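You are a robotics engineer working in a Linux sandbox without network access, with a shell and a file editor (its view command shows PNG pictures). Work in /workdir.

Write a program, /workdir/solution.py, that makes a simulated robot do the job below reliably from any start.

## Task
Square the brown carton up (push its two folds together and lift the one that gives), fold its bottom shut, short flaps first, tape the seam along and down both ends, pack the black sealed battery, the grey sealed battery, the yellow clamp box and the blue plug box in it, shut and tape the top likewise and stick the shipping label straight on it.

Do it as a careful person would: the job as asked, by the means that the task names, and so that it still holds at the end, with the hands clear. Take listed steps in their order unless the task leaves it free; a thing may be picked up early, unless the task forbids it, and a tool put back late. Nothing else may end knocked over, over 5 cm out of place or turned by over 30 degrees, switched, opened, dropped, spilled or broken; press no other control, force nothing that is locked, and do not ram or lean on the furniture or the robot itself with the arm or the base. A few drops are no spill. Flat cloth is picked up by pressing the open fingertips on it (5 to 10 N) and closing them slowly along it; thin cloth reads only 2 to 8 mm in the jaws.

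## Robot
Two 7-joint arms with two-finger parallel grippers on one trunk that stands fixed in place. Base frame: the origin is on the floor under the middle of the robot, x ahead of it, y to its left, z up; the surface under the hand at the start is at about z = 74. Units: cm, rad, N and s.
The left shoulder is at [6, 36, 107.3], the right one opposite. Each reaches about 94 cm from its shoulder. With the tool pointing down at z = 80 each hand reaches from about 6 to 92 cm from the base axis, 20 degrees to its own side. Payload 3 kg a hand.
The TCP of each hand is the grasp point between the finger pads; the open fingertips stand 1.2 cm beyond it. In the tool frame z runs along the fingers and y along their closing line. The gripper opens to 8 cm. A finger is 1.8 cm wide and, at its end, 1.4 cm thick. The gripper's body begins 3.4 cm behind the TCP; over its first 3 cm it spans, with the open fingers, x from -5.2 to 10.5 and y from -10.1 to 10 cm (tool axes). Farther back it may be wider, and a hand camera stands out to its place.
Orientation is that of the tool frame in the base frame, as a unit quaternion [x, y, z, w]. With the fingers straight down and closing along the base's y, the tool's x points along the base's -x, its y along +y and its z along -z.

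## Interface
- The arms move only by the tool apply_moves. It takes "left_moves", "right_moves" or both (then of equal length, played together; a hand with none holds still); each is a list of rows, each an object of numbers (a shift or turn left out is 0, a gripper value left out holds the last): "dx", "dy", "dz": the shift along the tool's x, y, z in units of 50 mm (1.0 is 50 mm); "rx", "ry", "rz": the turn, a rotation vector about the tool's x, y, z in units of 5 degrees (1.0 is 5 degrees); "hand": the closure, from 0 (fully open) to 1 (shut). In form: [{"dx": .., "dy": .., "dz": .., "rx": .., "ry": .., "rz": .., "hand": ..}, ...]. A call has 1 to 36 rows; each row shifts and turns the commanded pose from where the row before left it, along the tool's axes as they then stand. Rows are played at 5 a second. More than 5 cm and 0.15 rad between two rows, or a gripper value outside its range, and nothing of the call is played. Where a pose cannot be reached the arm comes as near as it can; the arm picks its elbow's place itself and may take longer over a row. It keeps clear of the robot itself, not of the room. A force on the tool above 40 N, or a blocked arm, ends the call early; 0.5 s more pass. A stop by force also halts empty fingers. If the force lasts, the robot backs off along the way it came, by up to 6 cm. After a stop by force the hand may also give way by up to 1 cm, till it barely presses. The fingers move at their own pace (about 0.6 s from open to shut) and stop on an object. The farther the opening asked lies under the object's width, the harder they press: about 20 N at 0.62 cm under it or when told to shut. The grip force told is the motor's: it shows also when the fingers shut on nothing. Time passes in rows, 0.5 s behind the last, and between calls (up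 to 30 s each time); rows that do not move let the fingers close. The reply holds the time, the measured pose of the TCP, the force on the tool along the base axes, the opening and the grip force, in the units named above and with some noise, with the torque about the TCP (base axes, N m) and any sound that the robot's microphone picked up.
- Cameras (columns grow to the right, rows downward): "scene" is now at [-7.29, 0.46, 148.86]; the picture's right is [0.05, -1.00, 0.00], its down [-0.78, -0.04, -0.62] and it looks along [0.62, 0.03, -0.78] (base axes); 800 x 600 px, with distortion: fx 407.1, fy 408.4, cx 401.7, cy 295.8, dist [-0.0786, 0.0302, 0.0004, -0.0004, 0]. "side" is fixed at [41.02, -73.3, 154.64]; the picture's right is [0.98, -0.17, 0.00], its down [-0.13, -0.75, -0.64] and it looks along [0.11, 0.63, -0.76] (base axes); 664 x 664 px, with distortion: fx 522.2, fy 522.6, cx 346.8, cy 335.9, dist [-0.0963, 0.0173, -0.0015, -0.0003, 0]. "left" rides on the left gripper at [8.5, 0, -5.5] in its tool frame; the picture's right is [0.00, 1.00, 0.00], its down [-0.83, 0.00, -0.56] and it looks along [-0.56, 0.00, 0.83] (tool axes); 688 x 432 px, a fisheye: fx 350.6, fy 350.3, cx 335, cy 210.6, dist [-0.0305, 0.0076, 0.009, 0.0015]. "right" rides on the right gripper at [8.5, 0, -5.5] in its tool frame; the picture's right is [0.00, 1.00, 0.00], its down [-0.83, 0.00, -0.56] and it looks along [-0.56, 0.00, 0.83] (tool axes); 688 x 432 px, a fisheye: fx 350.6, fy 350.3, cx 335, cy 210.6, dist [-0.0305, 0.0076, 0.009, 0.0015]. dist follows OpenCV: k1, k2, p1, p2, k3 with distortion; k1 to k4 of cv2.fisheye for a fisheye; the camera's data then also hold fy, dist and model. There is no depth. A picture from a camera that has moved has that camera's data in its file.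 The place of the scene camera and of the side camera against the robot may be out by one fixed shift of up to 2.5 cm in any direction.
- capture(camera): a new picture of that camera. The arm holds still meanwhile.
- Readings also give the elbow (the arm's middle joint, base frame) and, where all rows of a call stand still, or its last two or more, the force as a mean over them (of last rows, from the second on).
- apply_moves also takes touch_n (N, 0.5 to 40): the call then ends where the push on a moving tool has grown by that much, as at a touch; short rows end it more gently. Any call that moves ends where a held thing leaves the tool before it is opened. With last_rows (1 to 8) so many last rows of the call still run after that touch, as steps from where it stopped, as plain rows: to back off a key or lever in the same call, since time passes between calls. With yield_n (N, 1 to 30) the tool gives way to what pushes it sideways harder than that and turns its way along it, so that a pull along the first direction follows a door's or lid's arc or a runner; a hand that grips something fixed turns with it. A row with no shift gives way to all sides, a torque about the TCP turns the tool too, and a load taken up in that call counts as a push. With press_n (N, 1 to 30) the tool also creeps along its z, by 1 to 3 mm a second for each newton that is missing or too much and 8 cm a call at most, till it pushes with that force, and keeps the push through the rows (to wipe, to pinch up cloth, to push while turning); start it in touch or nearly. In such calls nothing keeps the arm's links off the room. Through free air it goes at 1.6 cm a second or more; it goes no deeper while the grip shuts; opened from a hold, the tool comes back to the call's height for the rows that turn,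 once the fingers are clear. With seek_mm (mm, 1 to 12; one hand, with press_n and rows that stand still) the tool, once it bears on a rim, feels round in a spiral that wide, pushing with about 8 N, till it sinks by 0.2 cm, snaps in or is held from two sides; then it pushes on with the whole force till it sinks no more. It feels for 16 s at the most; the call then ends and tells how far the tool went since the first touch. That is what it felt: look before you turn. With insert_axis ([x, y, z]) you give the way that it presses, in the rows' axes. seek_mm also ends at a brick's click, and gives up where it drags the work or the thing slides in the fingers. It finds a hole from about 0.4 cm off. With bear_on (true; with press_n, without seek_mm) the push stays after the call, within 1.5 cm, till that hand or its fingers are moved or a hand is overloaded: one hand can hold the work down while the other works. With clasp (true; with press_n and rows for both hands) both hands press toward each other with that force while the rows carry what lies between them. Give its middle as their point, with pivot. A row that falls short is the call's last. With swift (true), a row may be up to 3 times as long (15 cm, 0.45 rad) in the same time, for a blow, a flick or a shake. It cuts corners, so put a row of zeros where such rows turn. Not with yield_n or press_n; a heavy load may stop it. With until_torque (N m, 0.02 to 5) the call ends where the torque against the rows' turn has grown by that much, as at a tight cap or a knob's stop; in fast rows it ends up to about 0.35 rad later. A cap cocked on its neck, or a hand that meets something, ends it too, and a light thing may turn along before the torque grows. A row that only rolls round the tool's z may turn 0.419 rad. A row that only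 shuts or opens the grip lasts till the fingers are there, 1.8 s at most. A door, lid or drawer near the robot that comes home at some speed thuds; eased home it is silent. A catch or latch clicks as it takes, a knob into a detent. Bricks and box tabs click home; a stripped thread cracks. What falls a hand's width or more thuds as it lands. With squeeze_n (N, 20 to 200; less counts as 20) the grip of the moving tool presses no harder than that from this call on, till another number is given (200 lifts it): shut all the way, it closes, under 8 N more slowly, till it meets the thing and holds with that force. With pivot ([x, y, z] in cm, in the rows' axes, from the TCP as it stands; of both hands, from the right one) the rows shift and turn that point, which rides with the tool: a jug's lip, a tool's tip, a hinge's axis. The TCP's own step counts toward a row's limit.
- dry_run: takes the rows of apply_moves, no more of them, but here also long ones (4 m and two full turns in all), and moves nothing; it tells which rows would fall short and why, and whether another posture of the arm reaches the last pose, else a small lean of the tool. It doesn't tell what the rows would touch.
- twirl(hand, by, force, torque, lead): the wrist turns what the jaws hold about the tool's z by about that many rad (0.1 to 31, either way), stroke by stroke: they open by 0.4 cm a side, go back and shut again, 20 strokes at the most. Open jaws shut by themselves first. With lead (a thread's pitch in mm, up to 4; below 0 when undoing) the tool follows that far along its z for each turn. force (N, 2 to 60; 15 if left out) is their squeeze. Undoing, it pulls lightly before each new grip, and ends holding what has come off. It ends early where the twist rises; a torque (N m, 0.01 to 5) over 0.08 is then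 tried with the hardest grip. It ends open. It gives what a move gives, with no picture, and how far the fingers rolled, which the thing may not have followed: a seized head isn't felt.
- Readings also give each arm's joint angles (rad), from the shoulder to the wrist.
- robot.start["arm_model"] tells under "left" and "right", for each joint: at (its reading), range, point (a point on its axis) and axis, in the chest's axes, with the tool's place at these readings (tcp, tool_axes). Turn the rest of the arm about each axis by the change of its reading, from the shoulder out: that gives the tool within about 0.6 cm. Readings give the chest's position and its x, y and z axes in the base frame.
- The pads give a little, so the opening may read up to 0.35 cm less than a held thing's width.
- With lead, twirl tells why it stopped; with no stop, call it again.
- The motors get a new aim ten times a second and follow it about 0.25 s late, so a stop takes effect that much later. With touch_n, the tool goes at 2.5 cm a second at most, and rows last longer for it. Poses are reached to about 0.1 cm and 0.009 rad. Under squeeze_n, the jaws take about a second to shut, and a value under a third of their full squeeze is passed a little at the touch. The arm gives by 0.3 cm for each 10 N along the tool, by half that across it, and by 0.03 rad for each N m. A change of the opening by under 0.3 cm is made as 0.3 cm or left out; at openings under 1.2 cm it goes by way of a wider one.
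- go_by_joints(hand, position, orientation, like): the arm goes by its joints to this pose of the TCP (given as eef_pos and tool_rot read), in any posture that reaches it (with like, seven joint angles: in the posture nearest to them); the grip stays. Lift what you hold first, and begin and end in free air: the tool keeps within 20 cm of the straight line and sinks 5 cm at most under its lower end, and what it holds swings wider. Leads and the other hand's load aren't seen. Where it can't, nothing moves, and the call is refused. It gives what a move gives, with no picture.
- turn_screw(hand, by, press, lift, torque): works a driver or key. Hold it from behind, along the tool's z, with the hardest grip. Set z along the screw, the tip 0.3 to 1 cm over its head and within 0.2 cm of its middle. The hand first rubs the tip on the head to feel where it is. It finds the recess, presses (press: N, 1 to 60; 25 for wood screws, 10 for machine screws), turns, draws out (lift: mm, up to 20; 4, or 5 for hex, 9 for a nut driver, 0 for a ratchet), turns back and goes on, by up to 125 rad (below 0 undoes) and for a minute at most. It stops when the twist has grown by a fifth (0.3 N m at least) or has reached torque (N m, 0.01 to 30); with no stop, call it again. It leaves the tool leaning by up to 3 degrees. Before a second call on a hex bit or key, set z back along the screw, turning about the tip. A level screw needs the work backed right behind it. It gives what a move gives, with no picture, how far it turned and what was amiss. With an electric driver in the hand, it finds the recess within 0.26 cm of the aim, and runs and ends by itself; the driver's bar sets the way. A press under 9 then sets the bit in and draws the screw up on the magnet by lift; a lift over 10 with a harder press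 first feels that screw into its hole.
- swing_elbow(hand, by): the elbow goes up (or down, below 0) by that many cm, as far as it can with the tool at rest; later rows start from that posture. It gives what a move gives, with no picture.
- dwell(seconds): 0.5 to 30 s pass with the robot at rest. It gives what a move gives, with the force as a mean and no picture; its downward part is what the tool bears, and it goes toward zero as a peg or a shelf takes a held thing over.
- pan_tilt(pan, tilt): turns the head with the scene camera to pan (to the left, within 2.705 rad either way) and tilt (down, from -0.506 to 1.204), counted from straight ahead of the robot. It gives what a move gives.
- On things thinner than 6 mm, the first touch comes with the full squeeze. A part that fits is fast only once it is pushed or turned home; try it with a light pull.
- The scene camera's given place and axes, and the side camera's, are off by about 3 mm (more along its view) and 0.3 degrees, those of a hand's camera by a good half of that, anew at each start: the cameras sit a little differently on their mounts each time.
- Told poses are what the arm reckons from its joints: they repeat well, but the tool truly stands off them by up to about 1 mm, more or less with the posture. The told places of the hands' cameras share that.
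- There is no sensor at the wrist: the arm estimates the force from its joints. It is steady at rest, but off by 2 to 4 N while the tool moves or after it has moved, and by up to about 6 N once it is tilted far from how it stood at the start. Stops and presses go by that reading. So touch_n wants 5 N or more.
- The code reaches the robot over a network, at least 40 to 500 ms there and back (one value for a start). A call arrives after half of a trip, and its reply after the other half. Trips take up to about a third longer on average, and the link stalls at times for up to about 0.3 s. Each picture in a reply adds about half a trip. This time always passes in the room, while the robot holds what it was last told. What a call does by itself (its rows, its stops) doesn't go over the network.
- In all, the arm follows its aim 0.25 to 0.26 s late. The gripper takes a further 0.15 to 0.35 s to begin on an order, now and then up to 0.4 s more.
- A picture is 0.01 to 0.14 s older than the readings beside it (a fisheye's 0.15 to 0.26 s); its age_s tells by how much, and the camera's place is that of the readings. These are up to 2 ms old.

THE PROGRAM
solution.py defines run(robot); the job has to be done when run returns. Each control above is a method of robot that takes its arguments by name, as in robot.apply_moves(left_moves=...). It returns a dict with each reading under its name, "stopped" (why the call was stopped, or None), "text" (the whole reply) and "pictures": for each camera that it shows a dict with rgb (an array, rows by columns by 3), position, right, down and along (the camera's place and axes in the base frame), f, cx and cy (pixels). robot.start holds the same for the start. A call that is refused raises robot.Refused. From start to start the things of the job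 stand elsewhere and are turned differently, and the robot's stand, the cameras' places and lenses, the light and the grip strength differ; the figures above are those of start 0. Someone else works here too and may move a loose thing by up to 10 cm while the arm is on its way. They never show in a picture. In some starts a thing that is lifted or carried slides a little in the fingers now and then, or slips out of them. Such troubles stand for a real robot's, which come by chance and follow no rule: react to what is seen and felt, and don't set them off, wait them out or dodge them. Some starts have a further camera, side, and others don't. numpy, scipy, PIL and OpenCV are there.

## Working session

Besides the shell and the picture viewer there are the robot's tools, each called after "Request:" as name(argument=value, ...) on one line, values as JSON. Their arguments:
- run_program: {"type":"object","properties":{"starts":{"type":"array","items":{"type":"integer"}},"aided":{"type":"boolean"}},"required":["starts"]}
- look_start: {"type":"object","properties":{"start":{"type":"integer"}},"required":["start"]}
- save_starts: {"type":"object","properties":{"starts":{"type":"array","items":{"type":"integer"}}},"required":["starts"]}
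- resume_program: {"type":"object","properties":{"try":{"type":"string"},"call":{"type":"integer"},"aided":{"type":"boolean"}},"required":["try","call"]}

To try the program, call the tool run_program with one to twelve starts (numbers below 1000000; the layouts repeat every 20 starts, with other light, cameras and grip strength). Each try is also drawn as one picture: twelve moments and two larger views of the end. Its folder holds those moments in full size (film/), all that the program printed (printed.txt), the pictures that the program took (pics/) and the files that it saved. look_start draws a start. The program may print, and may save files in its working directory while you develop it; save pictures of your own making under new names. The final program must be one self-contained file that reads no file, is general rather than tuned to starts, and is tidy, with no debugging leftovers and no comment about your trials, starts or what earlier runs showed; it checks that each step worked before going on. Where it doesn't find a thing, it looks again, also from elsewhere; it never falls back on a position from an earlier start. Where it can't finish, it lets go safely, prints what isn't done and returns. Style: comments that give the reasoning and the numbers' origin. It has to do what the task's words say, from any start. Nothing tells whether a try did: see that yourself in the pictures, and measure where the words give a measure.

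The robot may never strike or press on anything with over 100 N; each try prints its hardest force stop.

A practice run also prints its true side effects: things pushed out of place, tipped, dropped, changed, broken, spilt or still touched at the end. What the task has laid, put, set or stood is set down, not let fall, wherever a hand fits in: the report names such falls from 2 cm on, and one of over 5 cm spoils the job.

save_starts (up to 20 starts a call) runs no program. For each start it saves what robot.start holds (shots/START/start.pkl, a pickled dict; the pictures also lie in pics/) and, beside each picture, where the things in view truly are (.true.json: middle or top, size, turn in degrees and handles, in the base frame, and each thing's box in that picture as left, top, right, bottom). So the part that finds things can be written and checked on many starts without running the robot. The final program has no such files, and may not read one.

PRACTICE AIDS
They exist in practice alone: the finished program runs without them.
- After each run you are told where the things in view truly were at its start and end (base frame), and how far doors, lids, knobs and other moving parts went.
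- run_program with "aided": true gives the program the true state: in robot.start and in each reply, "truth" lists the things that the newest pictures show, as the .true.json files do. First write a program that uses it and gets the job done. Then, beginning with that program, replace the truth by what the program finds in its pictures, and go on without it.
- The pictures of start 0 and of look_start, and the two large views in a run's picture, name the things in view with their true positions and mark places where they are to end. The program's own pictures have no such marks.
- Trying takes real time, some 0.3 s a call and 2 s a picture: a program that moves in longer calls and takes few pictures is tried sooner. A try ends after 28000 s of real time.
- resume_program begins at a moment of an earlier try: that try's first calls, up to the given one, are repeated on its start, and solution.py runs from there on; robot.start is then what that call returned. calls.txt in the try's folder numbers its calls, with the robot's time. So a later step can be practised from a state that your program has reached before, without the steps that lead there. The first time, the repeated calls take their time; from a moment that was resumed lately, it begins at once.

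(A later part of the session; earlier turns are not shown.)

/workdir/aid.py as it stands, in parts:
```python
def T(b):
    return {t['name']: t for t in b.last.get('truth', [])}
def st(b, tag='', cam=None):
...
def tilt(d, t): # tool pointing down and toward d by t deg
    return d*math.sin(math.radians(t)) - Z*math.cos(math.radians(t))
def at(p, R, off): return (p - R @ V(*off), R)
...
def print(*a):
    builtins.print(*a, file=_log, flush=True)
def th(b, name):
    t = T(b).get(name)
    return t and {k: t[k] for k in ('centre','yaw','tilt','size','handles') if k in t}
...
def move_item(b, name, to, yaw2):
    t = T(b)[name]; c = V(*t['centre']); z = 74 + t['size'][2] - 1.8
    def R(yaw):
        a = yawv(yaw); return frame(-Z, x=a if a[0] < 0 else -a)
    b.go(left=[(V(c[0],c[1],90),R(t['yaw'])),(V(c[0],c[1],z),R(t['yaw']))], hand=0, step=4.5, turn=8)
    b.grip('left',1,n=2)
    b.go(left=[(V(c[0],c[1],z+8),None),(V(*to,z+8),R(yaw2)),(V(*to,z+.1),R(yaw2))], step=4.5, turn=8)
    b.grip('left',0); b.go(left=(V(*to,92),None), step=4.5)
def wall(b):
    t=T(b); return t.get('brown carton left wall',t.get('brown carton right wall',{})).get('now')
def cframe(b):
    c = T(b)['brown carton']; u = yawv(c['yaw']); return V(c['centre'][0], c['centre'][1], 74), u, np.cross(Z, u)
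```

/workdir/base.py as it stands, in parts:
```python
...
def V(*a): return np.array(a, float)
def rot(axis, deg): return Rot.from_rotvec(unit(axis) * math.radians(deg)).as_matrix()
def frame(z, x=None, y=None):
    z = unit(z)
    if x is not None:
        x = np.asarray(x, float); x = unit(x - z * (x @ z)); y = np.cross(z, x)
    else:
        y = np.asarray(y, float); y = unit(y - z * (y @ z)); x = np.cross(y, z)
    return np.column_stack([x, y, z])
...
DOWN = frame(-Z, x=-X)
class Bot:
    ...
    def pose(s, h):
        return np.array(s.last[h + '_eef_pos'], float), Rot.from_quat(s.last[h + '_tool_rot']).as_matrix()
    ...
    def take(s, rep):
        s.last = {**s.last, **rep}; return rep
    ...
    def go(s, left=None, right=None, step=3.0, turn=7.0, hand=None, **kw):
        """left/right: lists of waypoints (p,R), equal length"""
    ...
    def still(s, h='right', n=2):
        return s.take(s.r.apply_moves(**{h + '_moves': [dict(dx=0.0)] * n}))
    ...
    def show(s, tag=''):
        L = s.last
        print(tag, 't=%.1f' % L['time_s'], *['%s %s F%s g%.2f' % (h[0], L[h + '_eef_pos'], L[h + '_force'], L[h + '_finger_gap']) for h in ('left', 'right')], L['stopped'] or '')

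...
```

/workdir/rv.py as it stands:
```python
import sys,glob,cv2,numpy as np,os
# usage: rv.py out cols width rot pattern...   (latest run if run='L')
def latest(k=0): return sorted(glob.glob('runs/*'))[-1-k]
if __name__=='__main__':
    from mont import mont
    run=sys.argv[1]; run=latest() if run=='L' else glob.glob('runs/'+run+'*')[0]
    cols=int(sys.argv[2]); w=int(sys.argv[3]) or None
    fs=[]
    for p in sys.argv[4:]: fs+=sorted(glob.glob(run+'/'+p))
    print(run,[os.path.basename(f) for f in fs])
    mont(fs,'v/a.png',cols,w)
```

```bash
cd /workdir && cat e6.py; cat runs/014_start33/log.txt; cat runs/014_start53/log.txt; cat runs/014_start73/log.txt; cat runs/015_start5/log.txt
```

```text
def run(robot):
    b = Bot(robot); k = variant(b)
    o,u,v = cframe(b)
    def P(a, bb, h): return o + a*u + bb*v + h*Z
    def RR(t): return frame(tilt(-u, t), x=-u+.01*Z)
    def RL(t): return frame(tilt(u, t), x=u+.01*Z)
    C=(0.9,0,1.2); M=(0,0,1.2)
    def Lp(t,a=-12.1,h=.1): return at(P(a,0,h+1.8*math.sin(math.radians(t))), RL(t), C)
    b.go(left=[Lp(5,-12.6,8),Lp(5,-12.6,1.2)], right=[at(P(30.,0,9), RR(15), C),at(P(30.,0,2), RR(15), C)], hand=0.2, step=4, turn=8)
    b.go(left=Lp(5,-12.3), right=at(P(29.6,0,1.08), RR(15), C))
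    b.go(right=at(P(27.5,0,1.08), RR(15), C), step=.25, touch_n=8); st(b,'touch')
    p,R=b.pose('right'); a0=(p+R@V(*C)-o)@u; print('a0',a0)
    A=a0-41.0
    def Rp(phi,th,dd=0,t=15,off=(0,0)):
        f=math.radians(phi); x,z=24+17*math.cos(f),17*math.sin(f); d=math.hypot(x,z)+dd; ps=math.atan2(z,x)+math.radians(th)
        return at(P(A+d*math.cos(ps)+off[0],0,.48+d*math.sin(ps)+off[1]),RR(t),C)
    b.go(right=[Rp(*a) for a in [(2,0,-.4),(4,.5,-.7),(8,1,-.7),(14,2,-.6),(22,2,-.4),(30,2,-.3)]], step=.5); st(b,30)
    if wall(b)<10: return
    ph=(40,50,60,70,80,86)
    b.go(left=[Lp(min(52,f-28),-12.5) for f in ph], right=[Rp(f,1.,0,15-max(0,f-40)*.2) for f in ph], step=1.5, turn=5); st(b,86)
    b.go(right=Rp(86,0,0,6)); st(b,'pre')
    b.go(right=[b.cmd['right']]*4, press_n=8, bear_on=True); st(b,'press'); b.show()
    def Lw(s,phi,g,R,off=C):
        f=math.radians(phi); return at(P(A+s*math.cos(f)-(.35+g)*math.sin(f),0,.35+s*math.sin(f)+(.35+g)*math.cos(f)),R,off)
    def Rw(s,phi,g,R,off=C):
        f=math.radians(phi); return at(P(A+24+s*math.cos(f)+(.35+g)*math.sin(f),0,.35+s*math.sin(f)-(.35+g)*math.cos(f)),R,off)
    L,Rr=rot(-u,-90)@RL(90),RR(90)
    b.go(left=[Lp(52,-14),Lp(52,-15,10),Lw(14,90,13 if k<3 else 3,L,M)], step=3, turn=7); st(b,'left away')
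    b.cmd['right']=b.pose('right'); p0,R0=b.cmd['right']
    def arc(f): return (p0+17*(math.cos(math.radians(f))-math.cos(math.radians(87)))*u+17*(math.sin(math.radians(f))-math.sin(math.radians(87)))*Z,R0)
    if k<3:
        top=(110,125,138)[k]
        for ph in ([90,93,96,100],list(range(103,top,3))+[top],list(range(top-3,100,-3))+[100],[97,94,92,90]):
            b.go(right=[arc(f) for f in ph], step=1.5, press_n=7); b.still('right',3); st(b,'at %d'%ph[-1])
        p,R=b.pose('right'); b.go(right=(p+.6*Z,R),step=.2); st(b,'lift'); b.go(right=(p+2.6*Z,R),step=.5); st(b,'lift')
        for i in range(3): b.take(robot.dwell(seconds=3)); st(b,'dwell')
        return
    b.go(right=[arc(f) for f in (88,90)], press_n=7,bear_on=True); st(b,90)
    b.go(left=[Lw(10.9,90,2,L,M),Lw(10.9,90,.1,L,M)], step=1); st(b,'left in')
    b.cmd['right']=b.pose('right'); p,R=b.cmd['right']; E=p+R@V(.55,0,1.2)+.2*Z
    b.go(right=[at(E,RR(t),(.55,0,1.2)) for t in (6,30,60,90)], turn=6); st(b,'rolled')
    b.go(right=[Rw(10.9,90,.1,Rr,M)], step=1, turn=6); st(b,'right down')
    for g in (0,-.25,-.45):
        b.go(left=Lw(10.9,90,g,L,M), right=Rw(10.9,90,g,Rr,M), step=.3); st(b,'squeeze %s'%g)
    l0,r0=b.cmd['left'],b.cmd['right']; c=P(A+12,0,8.85)
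    def turn(p,a,h): Q=rot(-u,a); return (c+(h-8.85)*Z+Q@(p[0]-c),Q@p[1])
    for seq in ([(0,10.5),(15,13.7),(30,16),(45,17.4)],[(60,17.6),(75,16.8),(90,14.6)]):
        b.go(left=[turn(l0,*s) for s in seq], right=[turn(r0,*s) for s in seq], step=2.5, turn=5); st(b,'turn %s'%(seq[-1],))
    l1,r1=b.cmd['left'],b.cmd['right']
    def skew(p,a,sg):
        Q=rot(Z,a); tip=p[0]+1.2*p[1][:,2]; hinge=tip+.35*p[1][:,2]; return (hinge+Q@(p[0]-hinge),Q@p[1])
    if 0:
        for a in (12,25,12,0) if k==2 else (15,25,35,15,0):
            b.go(left=skew(l1,a,1), right=skew(r1,a,-1), turn=4); st(b,'skew %d'%a)
    b.go(left=(l1[0]-.9*Z,l1[1]), right=(r1[0]-.9*Z,r1[1]), step=.4); st(b,'down')
    b.go(left=(l1[0]-.9*Z-u*1.,l1[1]), right=(r1[0]-.9*Z+u*1.,r1[1]), step=.4); st(b,'release')
    b.go(left=(l1[0]-.9*Z-u*8,l1[1]), right=(r1[0]-.9*Z+u*8,r1[1]), step=2); st(b,'away')
    b.take(robot.dwell(seconds=3)); st(b,'dwell')
touch C[36.7, 7.1, 74.2] y-91 t0 lw=2 | [0.0, -1.3, 0.0] [0.4, 0.7, -0.3] stopped in row 8 (right hand): the force on the to
a0 28.38520110084175
30 C[36.7, 7.2, 74.4] y-91 t1 lw=31 | [1.6, 3.3, -1.1] [-0.2, -6.0, 0.0] 
86 C[36.6, 7.3, 75.0] y-91 t2 lw=88 | [3.8, 3.5, -0.2] [-1.0, -3.4, 0.0] 
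pre C[36.7, 7.3, 74.8] y-90 t3 lw=88 | [4.6, 1.5, 0.1] [-2.7, -0.4, 0.6] 
press C[36.8, 7.3, 74.7] y-90 t3 lw=88 | [5.4, 1.3, 0.0] [-3.1, -2.0, 7.9] 
 t=18.7 l [37.05, 20.77, 75.55] F[5.4, 1.3, 0.0] g6.42 r [36.7, -6.97, 92.42] F[-3.1, -2.0, 7.9] g6.42 
left away C[36.8, 7.3, 74.2] y-90 t0 lw=85 | [3.5, 0.8, -5.0] [-2.9, -3.3, 9.8] 
at 100 C[36.8, 7.3, 74.2] y-90 t0 lw=98 | [3.8, 1.3, -3.9] [-1.5, -2.8, 3.4] 
at 125 C[37.0, 8.2, 74.2] y-91 t0 lw=119 | [2.6, 2.8, -3.3] [0.6, -1.2, 1.7] 
at 100 C[37.0, 2.4, 74.2] y-91 t0 lw=117 | [4.7, 0.7, -3.9] [-1.0, 3.3, 4.9] 
at 90 C[37.1, 2.0, 74.2] y-91 t0 lw=107 | [4.9, 0.7, -3.4] [0.1, 6.1, 15.1] 
lift C[37.1, 2.0, 74.2] y-91 t0 lw=106 | [2.3, 1.8, -2.3] [4.0, 1.4, 2.8] 
lift C[37.0, 2.0, 74.2] y-91 t0 lw=61 | [2.4, 1.8, -1.7] [1.1, -1.5, -0.2] 
dwell C[37.0, 2.0, 74.2] y-91 t0 lw=58 | [2.4, 1.7, -1.6] [1.1, -1.5, -0.1] 
dwell C[37.0, 2.0, 74.2] y-91 t0 lw=58 | [2.5, 1.9, -1.6] [1.1, -1.6, -0.2] 
dwell C[37.0, 2.0, 74.2] y-91 t0 lw=58 | [2.4, 1.7, -1.6] [1.1, -1.6, -0.1] 
touch C[36.8, 7.2, 74.2] y-91 t0 lw=2 rw=2 | [0.0, 2.1, 0.4] [-0.8, -0.1, -0.6] stopped in row 8 (right hand): the force on the to
a0 28.353949272034257
30 C[36.8, 7.3, 74.5] y-91 t2 lw=30 rw=30 | [-0.2, 5.1, -0.6] [-0.9, -3.6, -0.2] 
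86 C[36.8, 7.1, 75.0] y-91 t2 lw=88 rw=88 | [-1.9, 0.2, -4.0] [-1.1, -5.1, 0.1] 
pre C[36.8, 7.3, 74.8] y-91 t3 lw=88 rw=88 | [-2.3, -1.6, -2.8] [-0.5, 0.5, 1.8] 
press C[36.8, 7.3, 74.8] y-91 t3 lw=88 rw=88 | [-1.8, -0.8, -3.5] [-3.0, -1.8, 8.7] 
 t=17.6 l [37.09, 20.9, 75.46] F[-1.8, -0.8, -3.5] g6.40 r [36.53, -6.91, 92.41] F[-3.0, -1.8, 8.7] g6.40 
left away C[36.9, 7.4, 74.2] y-91 t0 lw=85 rw=85 | [-1.6, -2.0, -2.4] [-2.2, -1.8, 8.6] 
at 100 C[36.9, 7.4, 74.2] y-91 t0 lw=98 rw=98 | [-0.5, -2.3, -2.4] [-1.5, -0.5, 7.8] 
at 138 C[36.8, 8.4, 74.2] y-91 t0 lw=129 rw=129 | [-0.2, -2.5, -3.0] [-2.4, 1.0, 0.7] 
at 100 C[36.6, 0.1, 74.2] y-85 t0 lw=128 rw=128 | [-0.4, -3.8, -2.9] [-0.1, 2.3, 3.0] 
at 90 C[36.4, -0.7, 74.2] y-86 t0 lw=116 rw=116 | [-0.1, -4.0, -3.4] [-1.0, 2.3, 3.3] 
lift C[36.4, -0.8, 74.2] y-86 t0 lw=114 rw=114 | [0.3, -4.0, -3.4] [-1.0, 0.8, -0.2] 
lift C[36.4, -0.8, 74.2] y-86 t0 lw=81 rw=81 | [0.6, -4.3, -3.4] [-0.1, 0.6, -0.9] 
dwell C[36.4, -0.8, 74.2] y-86 t0 lw=76 rw=76 | [0.5, -4.2, -3.2] [-0.3, 0.6, -0.6] 
dwell C[36.4, -0.8, 74.2] y-86 t0 lw=76 rw=76 | [0.5, -4.2, -3.2] [-0.4, 0.8, -0.6] 
dwell C[36.4, -0.8, 74.2] y-86 t0 lw=76 rw=76 | [0.5, -4.2, -3.1] [-0.3, 0.6, -0.7] 
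touch C[36.8, 7.2, 74.2] y-91 t0 lw=2 rw=2 | [0.7, 0.5, -0.7] [0.0, -0.7, 1.2] stopped in row 8 (right hand): the force on the to
a0 28.348536619302408
30 C[36.8, 7.3, 74.5] y-91 t2 lw=30 rw=30 | [0.0, 3.9, -1.8] [-0.7, -4.4, 0.9] 
86 C[36.7, 7.4, 74.7] y-91 t2 lw=37 rw=37 | [1.4, 2.3, -0.2] [-0.2, -3.1, 1.1] stopped in row 4 (left hand): the force on the too
pre C[36.5, 7.6, 74.3] y-91 t1 lw=52 rw=52 | [2.2, 1.9, 2.3] [-1.5, -4.2, 1.1] stopped in row 4 (left hand): the force on the too
press C[36.5, 7.9, 74.2] y-90 t0 lw=52 rw=52 | [3.1, 5.3, 1.6] [-1.7, -6.6, 2.0] 
 t=17.4 l [37.32, 20.82, 76.13] F[3.1, 5.3, 1.6] g6.40 r [36.32, -15.68, 88.76] F[-1.7, -6.6, 2.0] g6.40 
left away C[36.7, 10.4, 74.2] y-91 t0 lw=9 rw=9 | [0.6, -0.9, 0.6] [0.3, -0.7, 0.5] 
90 C[36.7, 10.4, 74.2] y-91 t0 lw=9 rw=9 | [0.6, -1.0, 1.1] [0.4, -1.5, 0.2] 
left in C[36.7, 10.4, 74.2] y-91 t0 lw=9 rw=9 | [-0.6, -0.8, 1.4] [1.2, -0.2, -0.2] stopped in row 5 (left hand): the force on the too
rolled C[36.7, 10.4, 74.2] y-91 t0 lw=9 rw=9 | [1.3, -0.6, 2.1] [-0.6, -3.0, 0.7] 
right down C[36.7, 10.4, 74.2] y-91 t0 lw=9 rw=9 | [-0.4, -0.5, 2.6] [-0.2, -3.8, 0.4] 
squeeze 0 C[36.7, 10.4, 74.2] y-91 t0 lw=9 rw=9 | [6.5, -4.0, 28.5] [0.3, -2.2, 1.2] 
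squeeze -0.25 C[36.7, 10.4, 74.2] y-91 t0 lw=9 rw=9 | [5.1, -3.9, 27.6] [-0.6, -2.3, 0.9] 
squeeze -0.45 C[36.7, 10.4, 74.2] y-91 t0 lw=9 rw=9 | [4.6, -4.5, 26.4] [-0.2, -2.9, 0.6] 
turn (45, 17.4) C[36.7, 10.4, 74.2] y-91 t0 lw=9 rw=9 | [0.2, -1.9, -0.8] [-0.4, -2.8, 0.2] 
turn (90, 14.6) C[36.7, 10.4, 74.2] y-91 t0 lw=9 rw=9 | [0.5, -1.1, 2.8] [0.2, -2.3, 1.5] 
down C[36.7, 10.4, 74.2] y-91 t0 lw=8 rw=8 | [0.4, -1.2, 2.8] [-0.1, -2.7, 2.6] 
release C[36.7, 10.4, 74.2] y-91 t0 lw=8 rw=8 | [-0.3, -2.6, 1.8] [0.5, -1.4, 1.1] 
away C[36.7, 10.4, 74.2] y-91 t0 lw=8 rw=8 | [-1.3, -2.8, 1.4] [-0.7, -2.0, 2.3] 
dwell C[36.7, 10.4, 74.2] y-91 t0 lw=8 rw=8 | [-1.2, -2.6, 1.3] [-0.4, -2.0, 2.3] 
 t=18.9 l [48.41, 22.24, 76.12] F[-1.5, 0.1, 0.7] g7.99 r [49.72, 2.26, 77.07] F[-1.2, -0.5, -1.8] g7.99 stopped in row 4 (left hand): the force on the tool changed by as much as was asked; the commanded pose now lies on the row's line, as far along as the tool got
 t=20.2 l [48.4, 22.24, 76.12] F[-1.6, -0.3, 0.2] g7.99 r [49.74, 2.29, 76.56] F[0.2, 0.4, -0.2] g7.99 stopped in row 4 (right hand): the force on the tool changed by as much as was asked; the commanded pose now lies on the row's line, as far along as the tool got
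pressed C[49.0, 13.3, 74.2] y-86 t0 lw=2 | [-3.1, 0.9, 7.5] [-1.4, -1.7, 6.6] 
drag C[49.1, 13.5, 74.2] y-88 t0 lw=2 | [-3.3, -0.3, 8.5] [0.4, -4.3, 5.0] 
drag C[49.1, 13.9, 74.2] y-89 t0 lw=2 | [-1.1, -1.7, 8.3] [0.6, -4.2, 4.8] 
touch C[49.1, 14.6, 74.2] y-89 t0 lw=2 | [-0.8, 1.1, 0.3] [-1.7, -1.0, -0.8] row 9 (right hand): F changed by as much as was asked; the commanded pose now l
a0 28.27772434299308
30 C[49.0, 14.7, 74.6] y-89 t2 lw=30 | [-1.4, 5.4, -0.9] [-1.9, -5.7, 0.0] 
75 C[49.0, 14.7, 74.8] y-89 t0 lw=75 | [-0.2, 0.8, 0.5] [-0.3, -1.6, -0.3] 
press C[49.0, 14.7, 74.5] y-89 t2 lw=76 | [-0.7, 1.2, 0.9] [0.3, -1.9, -0.1] 
left away C[48.8, 26.8, 74.2] y-88 t0 lw=15 | [-0.8, -0.1, 0.3] [-2.2, -0.2, -1.3] 
100 C[48.8, 26.8, 74.2] y-88 t0 lw=15 | [-1.3, 0.7, 0.9] [-1.1, -0.5, 0.0] 
130 C[48.8, 26.8, 74.2] y-88 t0 lw=15 | [-1.1, 0.4, 0.6] [-1.5, -0.6, 0.1] 
90 C[48.8, 26.8, 74.2] y-88 t0 lw=15 | [-0.8, 1.5, 0.6] [-1.7, 0.6, -0.8] 
free C[48.8, 26.8, 74.2] y-88 t0 lw=15 | [-0.8, 1.4, 0.8] [-1.7, 0.6, -0.8] 
again C[48.8, 26.8, 74.2] y-88 t0 lw=15 | [-1.0, 0.8, 1.2] [-1.1, -0.1, 0.1] 
100 C[48.8, 26.8, 74.2] y-88 t0 lw=15 | [-1.4, 0.5, 1.3] [-1.7, -0.6, -0.4] 
137 C[48.8, 26.8, 74.2] y-88 t0 lw=15 | [-0.6, 0.9, 0.7] [-1.7, -0.3, -0.8] 
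90 C[48.8, 26.8, 74.2] y-88 t0 lw=15 | [-0.7, -0.1, 1.3] [-0.8, 0.3, -0.6] 
free C[48.8, 26.8, 74.2] y-88 t0 lw=15 | [-1.0, 0.0, 0.8] [-2.6, 0.9, -0.8] 
again C[48.8, 26.8, 74.2] y-88 t0 lw=15 | [-0.4, 0.5, 0.7] [-1.5, -0.2, 0.2] 
100 C[48.8, 26.8, 74.2] y-88 t0 lw=15 | [-1.3, 0.4, -0.2] [-1.2, -1.1, -0.9] 
143 C[48.8, 26.8, 74.2] y-88 t0 lw=15 | [-0.3, 1.2, 0.4] [-0.5, -0.8, 0.0] 
90 C[48.8, 26.8, 74.2] y-88 t0 lw=15 | [0.2, 1.8, 0.3] [-2.0, -0.9, -0.2] 
free C[48.8, 26.8, 74.2] y-88 t0 lw=15 | [0.1, 1.7, 0.2] [0.3, 0.3, -0.7] 
dwell C[48.8, 26.8, 74.2] y-88 t0 lw=15 | [0.2, 1.7, 0.2] [-1.2, 0.0, -0.5] 
near C[48.8, 26.8, 74.2] y-88 t0 lw=15 | [0.4, 1.6, -0.2] [-0.6, -1.0, 0.7] 
clasp C[48.8, 26.8, 74.2] y-88 t0 lw=15 | [0.6, 1.7, -0.3] [-0.5, -1.4, -0.4] 
turn (45, 17.4) C[48.8, 26.8, 74.2] y-88 t0 lw=15 | [1.8, 0.5, -0.5] [0.1, -0.1, -0.1] 
turn (90, 14.6) C[48.8, 26.8, 74.2] y-89 t0 lw=11 | [-0.2, 0.6, -0.1] [-0.8, -0.6, 1.0] 
down C[48.8, 26.8, 74.2] y-89 t0 lw=8 | [0.1, -2.1, 9.8] [0.4, -1.1, 0.1] 
release C[48.8, 26.8, 74.2] y-89 t0 lw=8 | [1.1, -2.8, 8.0] [0.6, -0.2, 0.3] 
away C[48.8, 26.8, 74.2] y-89 t0 lw=8 | [1.1, -1.4, 6.1] [-0.9, -1.0, -0.4] 
dwell C[48.8, 26.8, 74.2] y-89 t0 lw=8 | [1.2, -0.9, 5.5] [-0.9, -1.4, -0.4] 
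```

```bash
cd /workdir && for r in 002_start0 003_start0 004_start0 005_start0; do echo $r; ls runs/$r/pics | grep png | tr '\n' ' '; echo; done; cat e3.py | head -60
```

```text
002_start0
000_left.png 000_right.png 000_scene.png 000_side.png 003_right.png 006_right.png 008_right.png 011_right.png 013_right.png 015_right.png 017_side.png 018_scene.png 
003_start0
000_left.png 000_right.png 000_scene.png 000_side.png 003_right.png 006_right.png 008_right.png 011_right.png 013_right.png 016_right.png 018_right.png 021_right.png 023_right.png 026_right.png 028_left.png 031_left.png 
004_start0
000_left.png 000_right.png 000_scene.png 000_side.png 004_left.png 006_left.png 009_left.png 011_left.png 014_left.png 017_left.png 018_scene.png 
005_start0
000_left.png 000_right.png 000_scene.png 000_side.png 004_side.png 005_scene.png 009_side.png 012_side.png 014_side.png 016_side.png 019_side.png 021_side.png 022_scene.png 028_side.png 029_scene.png 035_side.png 036_scene.png 
def run(robot):
    b = Bot(robot); k = variant(b)
    tl, zl, tr, zr, pre = [(10,.45,25,1.0,0),(10,.45,25,1.0,1),(15,.6,25,1.0,1),(10,.45,15,.65,1)][k]
    c = T(b)['brown carton']; yaw = math.radians(c['yaw'])
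    u = V(math.cos(yaw), math.sin(yaw), 0); v = np.cross(Z, u); o = V(c['centre'][0], c['centre'][1], 74)
    def P(a, bb, h): return o + a*u + bb*v + h*Z
    def RR(t): return frame(tilt(-u, t), x=-u)
    CL = (0.9, 0, 1.2); CR = (0.9, 0, 1.2)
    RL = frame(tilt(u, tl), x=u)
    b.go(left=[at(P(-12.6,0,10), RL, CL),at(P(-12.6,0,1.5), RL, CL)], right=[at(P(30.,0,10), RR(tr), CR),at(P(30.,0,2), RR(tr), CR)], hand=0.5, step=4, turn=8)
    b.go(left=at(P(-12.4,0,zl), RL, CL), right=at(P(29.6,0,zr), RR(tr), CR))
    st(b,'down'); b.show()
    b.go(right=at(P(27.5,0,zr), RR(tr), CR), step=.25, touch_n=8); st(b,'touch'); b.show()
    p,R=b.pose('right'); c0=p+R@V(*CR); a0=(c0-o)@u; print('a0',a0)
    def arc(phi, t, s, dr=0):
        R = RR(t); r = 17.0+dr
        f = P(a0-17.0 + r*math.cos(math.radians(phi)), 0, zr-.6 + r*math.sin(math.radians(phi)))
        return at(f + s*R[:,2], R, CR)
    for phi,t,s,dr in ([(2,tr,0,-.4),(2,tr,0,-.8)] if not pre else [(2,tr,0,-.2),(7,tr,0,-.3)])+[(7,tr,0,-.8),(12,tr,0,-.7),(20,tr,0,-.4),(35,tr,0,-.1)]:
        b.go(right=arc(phi,t,s,dr), step=.7, turn=6); st(b,phi)
    if T(b).get('brown carton left wall',T(b).get('brown carton right wall'))['now']<10: return
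    b.go(right=[arc(35,60,0,0.1),arc(35,60,1,0.8),arc(35,60,2,0.3)], step=.7, turn=7); st(b,'shovel')
    RL = frame(tilt(u, 47), x=u)
    b.go(left=at(P(-12.4,0,1.6), RL, CL), step=.3, turn=7); st(b,'left tilt')
    b.go(right=[arc(a,60,2,.3) for a in (45,)], step=2); st(b,45)
    b.go(right=[arc(a,60,2,.3) for a in (38,30,22)], step=2); st(b,'back 22')
    b.go(right=[arc(a,60,2) for a in (30,38,45,55,65,75)], step=2); st(b,75)
    b.go(right=[arc(a,60,2) for a in (65,55,45,35)], step=2); st(b,'back 35')
    b.go(right=[arc(a,60,2) for a in (45,55,65,75,85,90)], step=2); st(b,90)
    b.go(right=[arc(a,60,2) for a in (85,75,65,55,45)], step=2); st(b,'back 45')
```

```bash
cd /workdir && python3 rv.py 003 3 560 'pics/00[368]_right.png' 'pics/01[136]_right.png' && cp v/a.png v/b.png && python3 rv.py 002 3 560 'pics/00[368]_right.png' 'pics/01[135]_right.png'
```

```text
runs/003_start0 ['003_right.png', '006_right.png', '008_right.png', '011_right.png', '013_right.png', '016_right.png']
runs/002_start0 ['003_right.png', '006_right.png', '008_right.png', '011_right.png', '013_right.png', '015_right.png']
```

View /workdir/v/b.png

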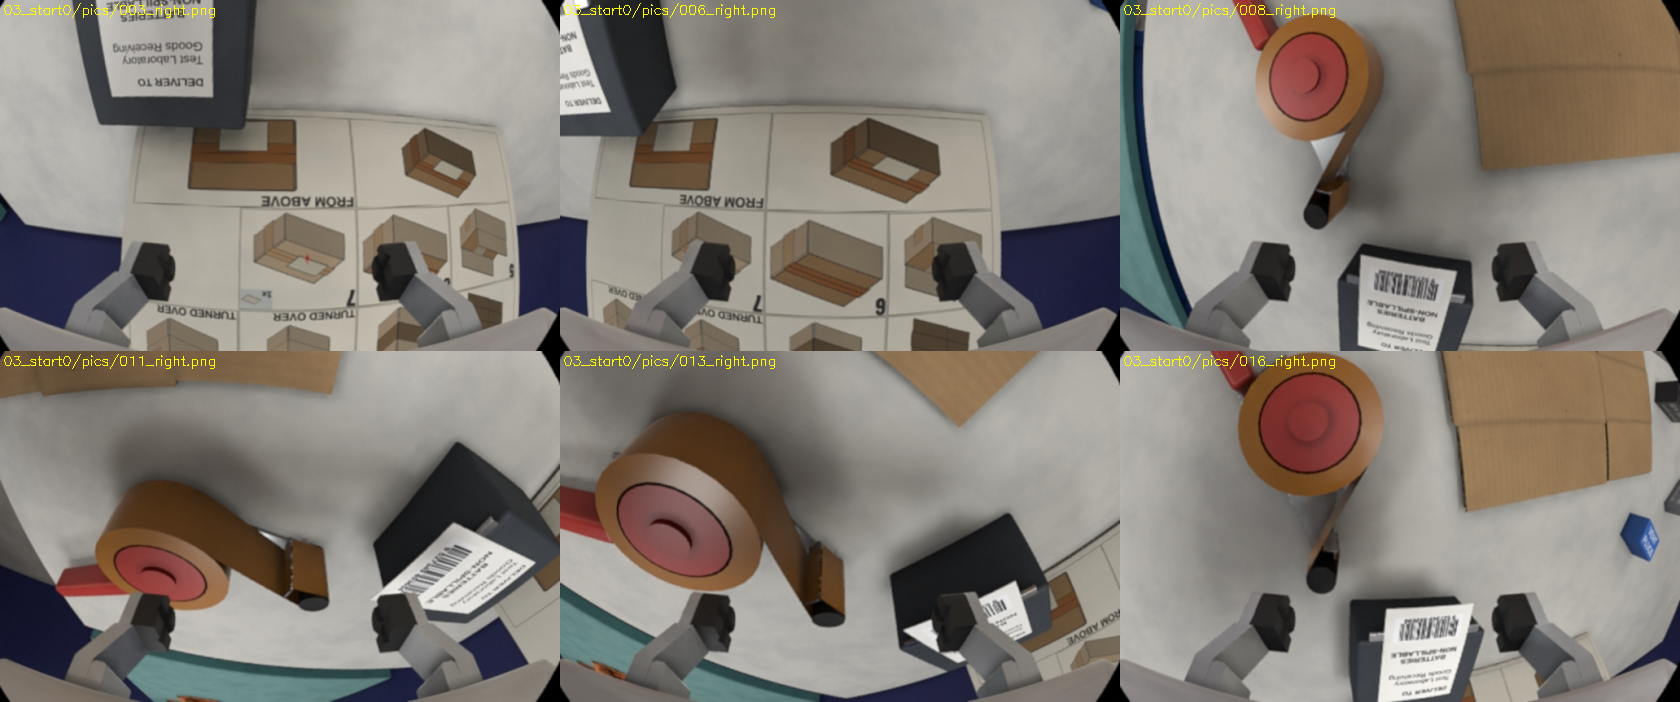

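View /workdir/v/a.png

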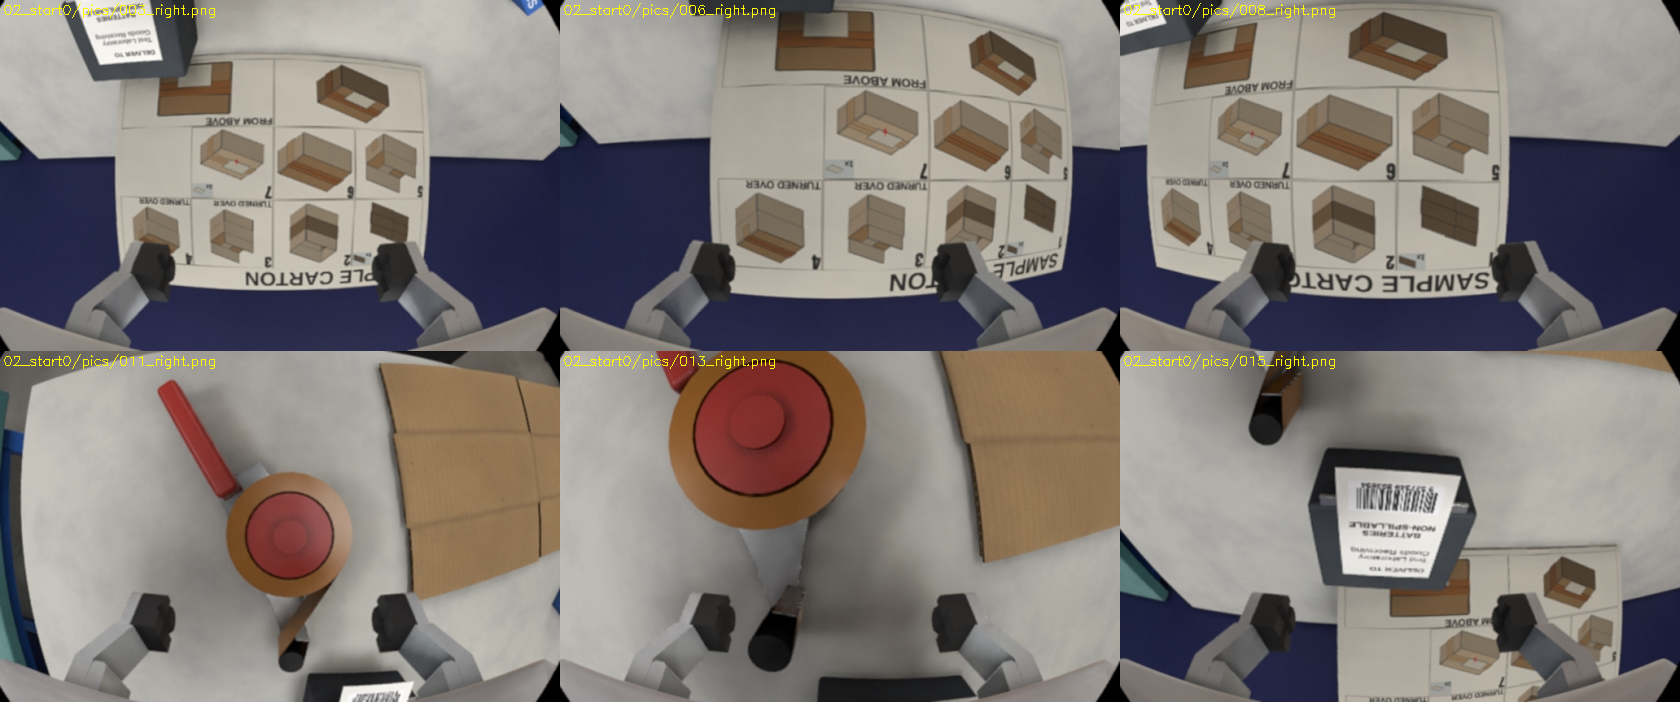

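```bash
cd /workdir && cat > e8.py <<'EOF'
ITEMS=['black sealed battery','grey sealed battery','yellow clamp box','blue plug box']
def run(robot):
    b = Bot(robot)
    o,u,v = cframe(b)
    lay={37:13,49:5,58:17,46:15}[round(o[0])]
    x0,y0={13:(50,12),5:(52,14),17:(52,14),15:(52,12)}[lay]
    def P(a, bb, h): return o + a*u + bb*v + h*Z
    for n,to,yaw in {13:[(2,(72,48),0)],5:[(0,(76,48),0)],17:[(0,(78,50),0)],15:[(0,(75,46),90),(3,(64,50),90),(1,(78,30),0)]}[lay]:
        for i in range(2):
            if np.hypot(*(V(*T(b)[ITEMS[n]]['centre'][:2])-to))>2: move_item(b,ITEMS[n],to,yaw)
    b.go(left=(V(50,30,95),DOWN),step=4.5,turn=8)
    Rl=frame(-Z,x=-u); Rr=frame(-Z,x=u)
    b.go(left=[(P(-9,0,14),Rl),(P(-9,0,2.5),Rl)], right=[(P(11,0,14),Rr),(P(11,0,2.9),Rr)], hand=0, step=4.5); b.show()
    b.go(left=(P(-9,0,1.0),Rl), step=.3, touch_n=7)
    b.go(right=(P(11,0,1.0),Rr), step=.3, touch_n=7)
    pl,pr=b.pose('left')[0]-.35*Z,b.pose('right')[0]-.35*Z
    b.go(left=(pl,Rl),right=(pr,Rr)); st(b,'pressed')
    a=-90-math.degrees(math.atan2(u[1],u[0])); o2=V(x0,y0,74)
    def D(t): Q=rot(Z,a*t); c=o+(o2-o)*t; return (c+Q@(pl-o),Q@Rl),(c+Q@(pr-o),Q@Rr)
    ts=(.25,.5,.75,1)
    b.go(left=[D(t)[0] for t in ts],right=[D(t)[1] for t in ts],step=1.5,turn=3); st(b,'drag')
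    b.go(left=(D(1)[0][0]+9*Z,None),right=(D(1)[1][0]+9*Z,None))
    o,u,v = cframe(b)
    def RR(t): return frame(tilt(-u, t), x=-u+.01*Z)
    def RL(t): return frame(tilt(u, t), x=-u-.01*Z)
    C=(0.9,0,1.2); CL=(-0.9,0,1.2); M=(0,0,1.2)
    def Lp(t,a=-12.1,h=.12): return at(P(a,0,h+1.8*math.sin(math.radians(t))), RL(t), CL)
    b.go(left=[Lp(5,-12.6,8),Lp(5,-12.6,1.2)], right=[at(P(30.,0,9), RR(12), C),at(P(30.,0,2), RR(12), C)], hand=0.2, step=4, turn=8)
    b.go(left=Lp(5,-12.3), right=at(P(29.6,0,1.1), RR(12), C))
    b.go(right=at(P(27.5,0,1.1), RR(12), C), step=.25, touch_n=8)
    p,R=b.pose('right'); a0=(p+R@V(*C)-o)@u; print('a0',a0)
    A=a0-41.0
    def Rp(phi,th,dd=0,t=12,off=(0,0)):
        f=math.radians(phi); x,z=24+17*math.cos(f),17*math.sin(f); d=math.hypot(x,z)+dd; ps=math.atan2(z,x)+math.radians(th)
        return at(P(A+d*math.cos(ps)+off[0],0,.48+d*math.sin(ps)+off[1]),RR(t),C)
    b.go(right=[Rp(*a) for a in [(2,0,-.4),(4,.5,-.7),(8,1,-.7),(14,2,-.6),(22,2,-.4),(30,2,-.3)]], step=.5); st(b,30)
    if wall(b)<10: return
    ph=(40,50,60,70,76,81)
    b.go(left=[Lp(t,-12.5) for t in (12,20,26,28,28,28)], right=[Rp(f,th,0,12-max(0,f-40)*.17) for f,th in zip(ph,(1,1,1,.7,.4,0))], step=1.5, turn=5); st(b,81)
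    r=b.go(right=[b.cmd['right']]*4, press_n=10, bear_on=True); st(b,'press'); print(r['text'])
    b.go(left=[Lp(28,-14,1),Lp(20,-33,22)], step=3, turn=7); st(b,'left away'); b.show()
    p0,R0=b.cmd['right']=b.pose('right'); f0=math.radians(81)
    def arc(f,dz=0): f=math.radians(f); return (p0+17*(math.cos(f)-math.cos(f0))*u+(17*(math.sin(f)-math.sin(f0))+dz)*Z,R0)
    b.go(right=[arc(f) for f in (85,90,95,100)], step=1.5); st(b,100)
    for top in (132,137,142):
        ph=list(range(105,top,5))+[top]
        b.go(right=[arc(f,.15) for f in ph], step=1.5); st(b,top)
        b.go(right=[arc(f,.25) for f in ph[::-1]+[100,95,90]], step=1.5); st(b,90)
        b.go(right=[arc(88,.5),arc(88,1.2)], step=.3); b.still(n=5); st(b,'free')
        f=wall(b)
        if f>84 or top==142: break
        b.go(right=[arc(f,1.2),arc(f,0)], step=1); st(b,'again')
        b.go(right=[arc(g,0) for g in np.linspace(f,100,5)], step=1.5); st(b,100)
    b.go(right=(b.cmd['right'][0]+4*Z,None)); b.take(robot.dwell(seconds=4)); st(b,'dwell')
    if wall(b)<70: return
    o,u,v = cframe(b)
    L,Rr=frame(u,x=Z),frame(-u,x=Z)
    def both(g,h): return dict(left=at(P(-12.35-g,0,h),L,M), right=at(P(12.35+g,0,h),Rr,M))
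    b.go(left=(P(-24,0,22),frame(tilt(u,30),x=-v)), right=at(P(19,0,22),RR(45),M),step=4,turn=8)
    b.go(**both(5,14), hand=0.1, step=4,turn=8); b.go(**both(1,11.5), step=2); st(b,'near'); b.show()
    b.go(**both(-.4,11.5), step=.4); st(b,'clasp')
    l0,r0=b.cmd['left'],b.cmd['right']; c=P(0,0,8.85)
    def turn(p,a,h): Q=rot(-u,a); return (c+(h-8.85)*Z+Q@(p[0]-c),Q@p[1])
    for seq in ([(0,10.5),(15,13.7),(30,16),(45,17.4)],[(60,17.6),(75,16.8),(90,14.6)]):
        b.go(left=[turn(l0,*s) for s in seq], right=[turn(r0,*s) for s in seq], step=2.5, turn=5); st(b,'turn %s'%(seq[-1],))
    l1,r1=b.cmd['left'],b.cmd['right']
    b.go(left=(l1[0]-.9*Z,l1[1]), right=(r1[0]-.9*Z,r1[1]), step=.4); st(b,'down')
    b.go(left=(l1[0]-.9*Z-u*1.,l1[1]), right=(r1[0]-.9*Z+u*1.,r1[1]), step=.4); st(b,'release')
    b.go(left=(l1[0]-.9*Z-u*6,l1[1]), right=(r1[0]-.9*Z+u*6,r1[1]), step=2); st(b,'away')
    b.take(robot.dwell(seconds=3)); st(b,'dwell','scene'); print(th(b,'brown carton'))
EOF
cat base.py camlib.py aid.py e8.py > solution.py
```

```text
(no output)
```

Request:
run_program(starts=[5,15], aided=true)

```text
start 5: the program ran to its end; ended at 90 s after 38 calls; force stops 0; side effects: none; picture: runs/016_start5/film.png
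truly, at the start (base frame, cm): brown carton middle [49.0, 13.3, 74.2], turned -86.0 degrees; black sealed battery middle [53.5, 33.4, 76.9], turned 175.0 degrees; brown carton inside top [44.5, 13.0, 82.8], turned -86.0 degrees; grey sealed battery middle [73.4, 32.6, 76.9], turned -49.0 degrees; yellow clamp box middle [46.4, 51.3, 76.0], turned 40.0 degrees; blue plug box middle [70.5, 16.9, 76.2], turned -33.0 degrees; shipping label middle [70.5, -25.0, 81.5], turned -90.0 degrees; brown carton back top flap middle [59.5, -3.0, 75.2], turned to 0.0 degrees (shut 90.0, open 0.0); brown carton back wall middle [50.1, -3.6, 75.2], turned to 178.0 degrees (shut 90.0, open 0.0); brown carton front top flap middle [58.3, 13.9, 74.2], turned to 0.0 degrees (shut 90.0, open 0.0); brown carton left top flap middle [57.7, 17.4, 74.9], turned to 0.0 degrees (shut 90.0, open 0.0); brown carton back bottom flap middle [40.7, -4.2, 75.2], turned to 0.0 degrees (shut 90.0, open 0.0); brown carton left wall middle [48.8, 16.8, 74.9], turned to 2.0 degrees (shut 90.0, open 0.0); label feeder middle [73.1, -25.0, 77.7], turned -90.0 degrees; carton leaflet middle [92.9, 0.0, 87.3], turned -90.0 degrees; brown carton front bottom flap middle [39.6, 12.7, 74.2], turned to 0.0 degrees (shut 90.0, open 0.0)
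truly, at the end (base frame, cm): brown carton middle [48.3, 28.8, 74.2], turned -78.0 degrees; black sealed battery middle [76.0, 48.1, 76.9], turned 180.0 degrees; brown carton inside top [44.0, 27.9, 82.8], turned -78.0 degrees; grey sealed battery middle [73.4, 32.6, 76.9], turned -49.0 degrees; yellow clamp box middle [46.4, 51.3, 76.0], turned 40.0 degrees; blue plug box middle [70.5, 16.9, 76.2], turned -33.0 degrees; shipping label middle [70.5, -25.0, 81.5], turned -90.0 degrees; brown carton back wall middle [51.3, 15.4, 84.5], turned to 144.4 degrees (shut 90.0, open 0.0); brown carton back bottom flap middle [42.1, 13.4, 84.5], turned to 0.0 degrees (shut 90.0, open 0.0); brown carton right bottom flap middle [43.6, 8.4, 79.2], turned to -0.0 degrees (shut 90.0, open 0.0); brown carton left top flap middle [56.0, 35.8, 79.5], turned to 0.2 degrees (shut 90.0, open 0.0); brown carton back top flap middle [60.4, 17.4, 84.5], turned to 0.0 degrees (shut 90.0, open 0.0); brown carton right top flap middle [61.2, 12.2, 79.2], turned to -0.0 degrees (shut 90.0, open 0.0); brown carton left wall middle [47.2, 33.9, 79.5], turned to 35.6 degrees (shut 90.0, open 0.0); brown carton left bottom flap middle [38.4, 32.0, 79.5], turned to 0.0 degrees (shut 90.0, open 0.0); brown carton front top flap middle [57.5, 30.8, 74.2], turned to 0.2 degrees (shut 90.0, open 0.0)
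truly, parts that move: brown carton back top flap turns from 90 (shut) to 0 (open) degrees: 0 at the start, 0 to 0 on the way, 0 at the end; brown carton back wall turns from 90 (shut) to 0 (open) degrees: 178 at the start, 45 to 178 on the way, 144.4 at the end; brown carton front top flap turns from 90 (shut) to 0 (open) degrees: 0 at the start, 0 to 0.2 on the way, 0.2 at the end; brown carton left top flap turns from 90 (shut) to 0 (open) degrees: 0 at the start, 0 to 0.2 on the way, 0.2 at the end; brown carton back bottom flap turns from 90 (shut) to 0 (open) degrees: 0 at the start, 0 to 0 on the way, 0 at the end; brown carton left wall turns from 90 (shut) to 0 (open) degrees: 2 at the start, 2 to 135 on the way, 35.6 at the end; brown carton front bottom flap turns from 90 (shut) to 0 (open) degrees: 0 at the start, 0 to 0.1 on the way, 0.1 at the end; brown carton left bottom flap turns from 90 (shut) to 0 (open) degrees: 0 at the start, 0 to 0 on the way, 0 at the end

start 15: the program ran to its end; ended at 129 s after 48 calls; force stops 0; side effects: none; picture: runs/016_start15/film.png
truly, at the start (base frame, cm): brown carton middle [46.3, 2.1, 74.2], turned -61.0 degrees; black sealed battery middle [42.8, 24.6, 76.9], turned -86.0 degrees; brown carton inside top [42.4, 0.0, 82.8], turned -61.0 degrees; grey sealed battery middle [62.0, 25.5, 76.9], turned -92.0 degrees; yellow clamp box middle [71.5, 12.0, 76.0], turned 63.0 degrees; blue plug box middle [52.3, 36.7, 76.2], turned 149.0 degrees; shipping label middle [67.6, -39.8, 81.5], turned -93.0 degrees; brown carton back wall middle [54.5, -12.7, 75.2], turned to 178.0 degrees (shut 90.0, open 0.0); brown carton back top flap middle [62.8, -8.2, 75.2], turned to 0.0 degrees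 (shut 90.0, open 0.0); brown carton right wall middle [56.3, -15.8, 74.5], turned to 2.0 degrees (shut 90.0, open 0.0); brown carton right top flap middle [64.1, -11.4, 74.5], turned to -0.0 degrees (shut 90.0, open 0.0); brown carton back bottom flap middle [46.3, -17.3, 75.2], turned to 0.0 degrees (shut 90.0, open 0.0); brown carton right bottom flap middle [48.4, -20.2, 74.5], turned to -0.0 degrees (shut 90.0, open 0.0); brown carton front top flap middle [54.5, 6.7, 74.2], turned to 0.0 degrees (shut 90.0, open 0.0); brown carton left wall middle [44.6, 5.2, 74.9], turned to 2.0 degrees (shut 90.0, open 0.0); brown carton left top flap middle [52.5, 9.6, 74.9], turned to 0.0 degrees (shut 90.0, open 0.0)
truly, at the end (base frame, cm): brown carton middle [51.8, 26.6, 74.2], turned -89.0 degrees; black sealed battery middle [75.0, 45.8, 76.9], turned 90.0 degrees; brown carton inside top [47.4, 26.6, 82.8], turned -89.0 degrees; grey sealed battery middle [78.1, 30.0, 76.9], turned -180.0 degrees; yellow clamp box middle [71.5, 12.0, 76.0], turned 63.0 degrees; blue plug box middle [64.0, 50.0, 76.2], turned -90.0 degrees; shipping label middle [67.6, -39.8, 81.5], turned -93.0 degrees; brown carton back wall middle [52.1, 12.9, 84.6], turned to 143.9 degrees (shut 90.0, open 0.0); brown carton right wall middle [52.1, 7.6, 79.2], turned to 36.1 degrees (shut 90.0, open 0.0); brown carton back bottom flap middle [42.7, 12.8, 84.6], turned to 0.0 degrees (shut 90.0, open 0.0); brown carton back top flap middle [61.4, 13.1, 84.6], turned to 0.0 degrees (shut 90.0, open 0.0); brown carton right bottom flap middle [43.1, 7.5, 79.2], turned to 0.0 degrees (shut 90.0, open 0.0); brown carton right top flap middle [61.1, 7.8, 79.2], turned to -0.0 degrees (shut 90.0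, open 0.0); brown carton left wall middle [51.7, 31.9, 79.5], turned to 36.1 degrees (shut 90.0, open 0.0); brown carton left bottom flap middle [42.7, 31.7, 79.5], turned to 0.1 degrees (shut 90.0, open 0.0); brown carton left top flap middle [60.7, 32.0, 79.5], turned to 0.2 degrees (shut 90.0, open 0.0)
truly, parts that move: brown carton back wall turns from 90 (shut) to 0 (open) degrees: 178 at the start, 45 to 178 on the way, 143.9 at the end; brown carton back top flap turns from 90 (shut) to 0 (open) degrees: 0 at the start, 0 to 0 on the way, 0 at the end; brown carton right wall turns from 90 (shut) to 0 (open) degrees: 2 at the start, 2 to 135 on the way, 36.1 at the end; brown carton right top flap turns from 90 (shut) to 0 (open) degrees: -0 at the start, -0 to -0 on the way, -0 at the end; brown carton back bottom flap turns from 90 (shut) to 0 (open) degrees: 0 at the start, 0 to 0 on the way, 0 at the end; brown carton right bottom flap turns from 90 (shut) to 0 (open) degrees: -0 at the start, -0 to -0 on the way, 0 at the end; brown carton front top flap turns from 90 (shut) to 0 (open) degrees: 0 at the start, 0 to 0.1 on the way, 0.1 at the end; brown carton left wall turns from 90 (shut) to 0 (open) degrees: 2 at the start, 2 to 135 on the way, 36.1 at the end
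```

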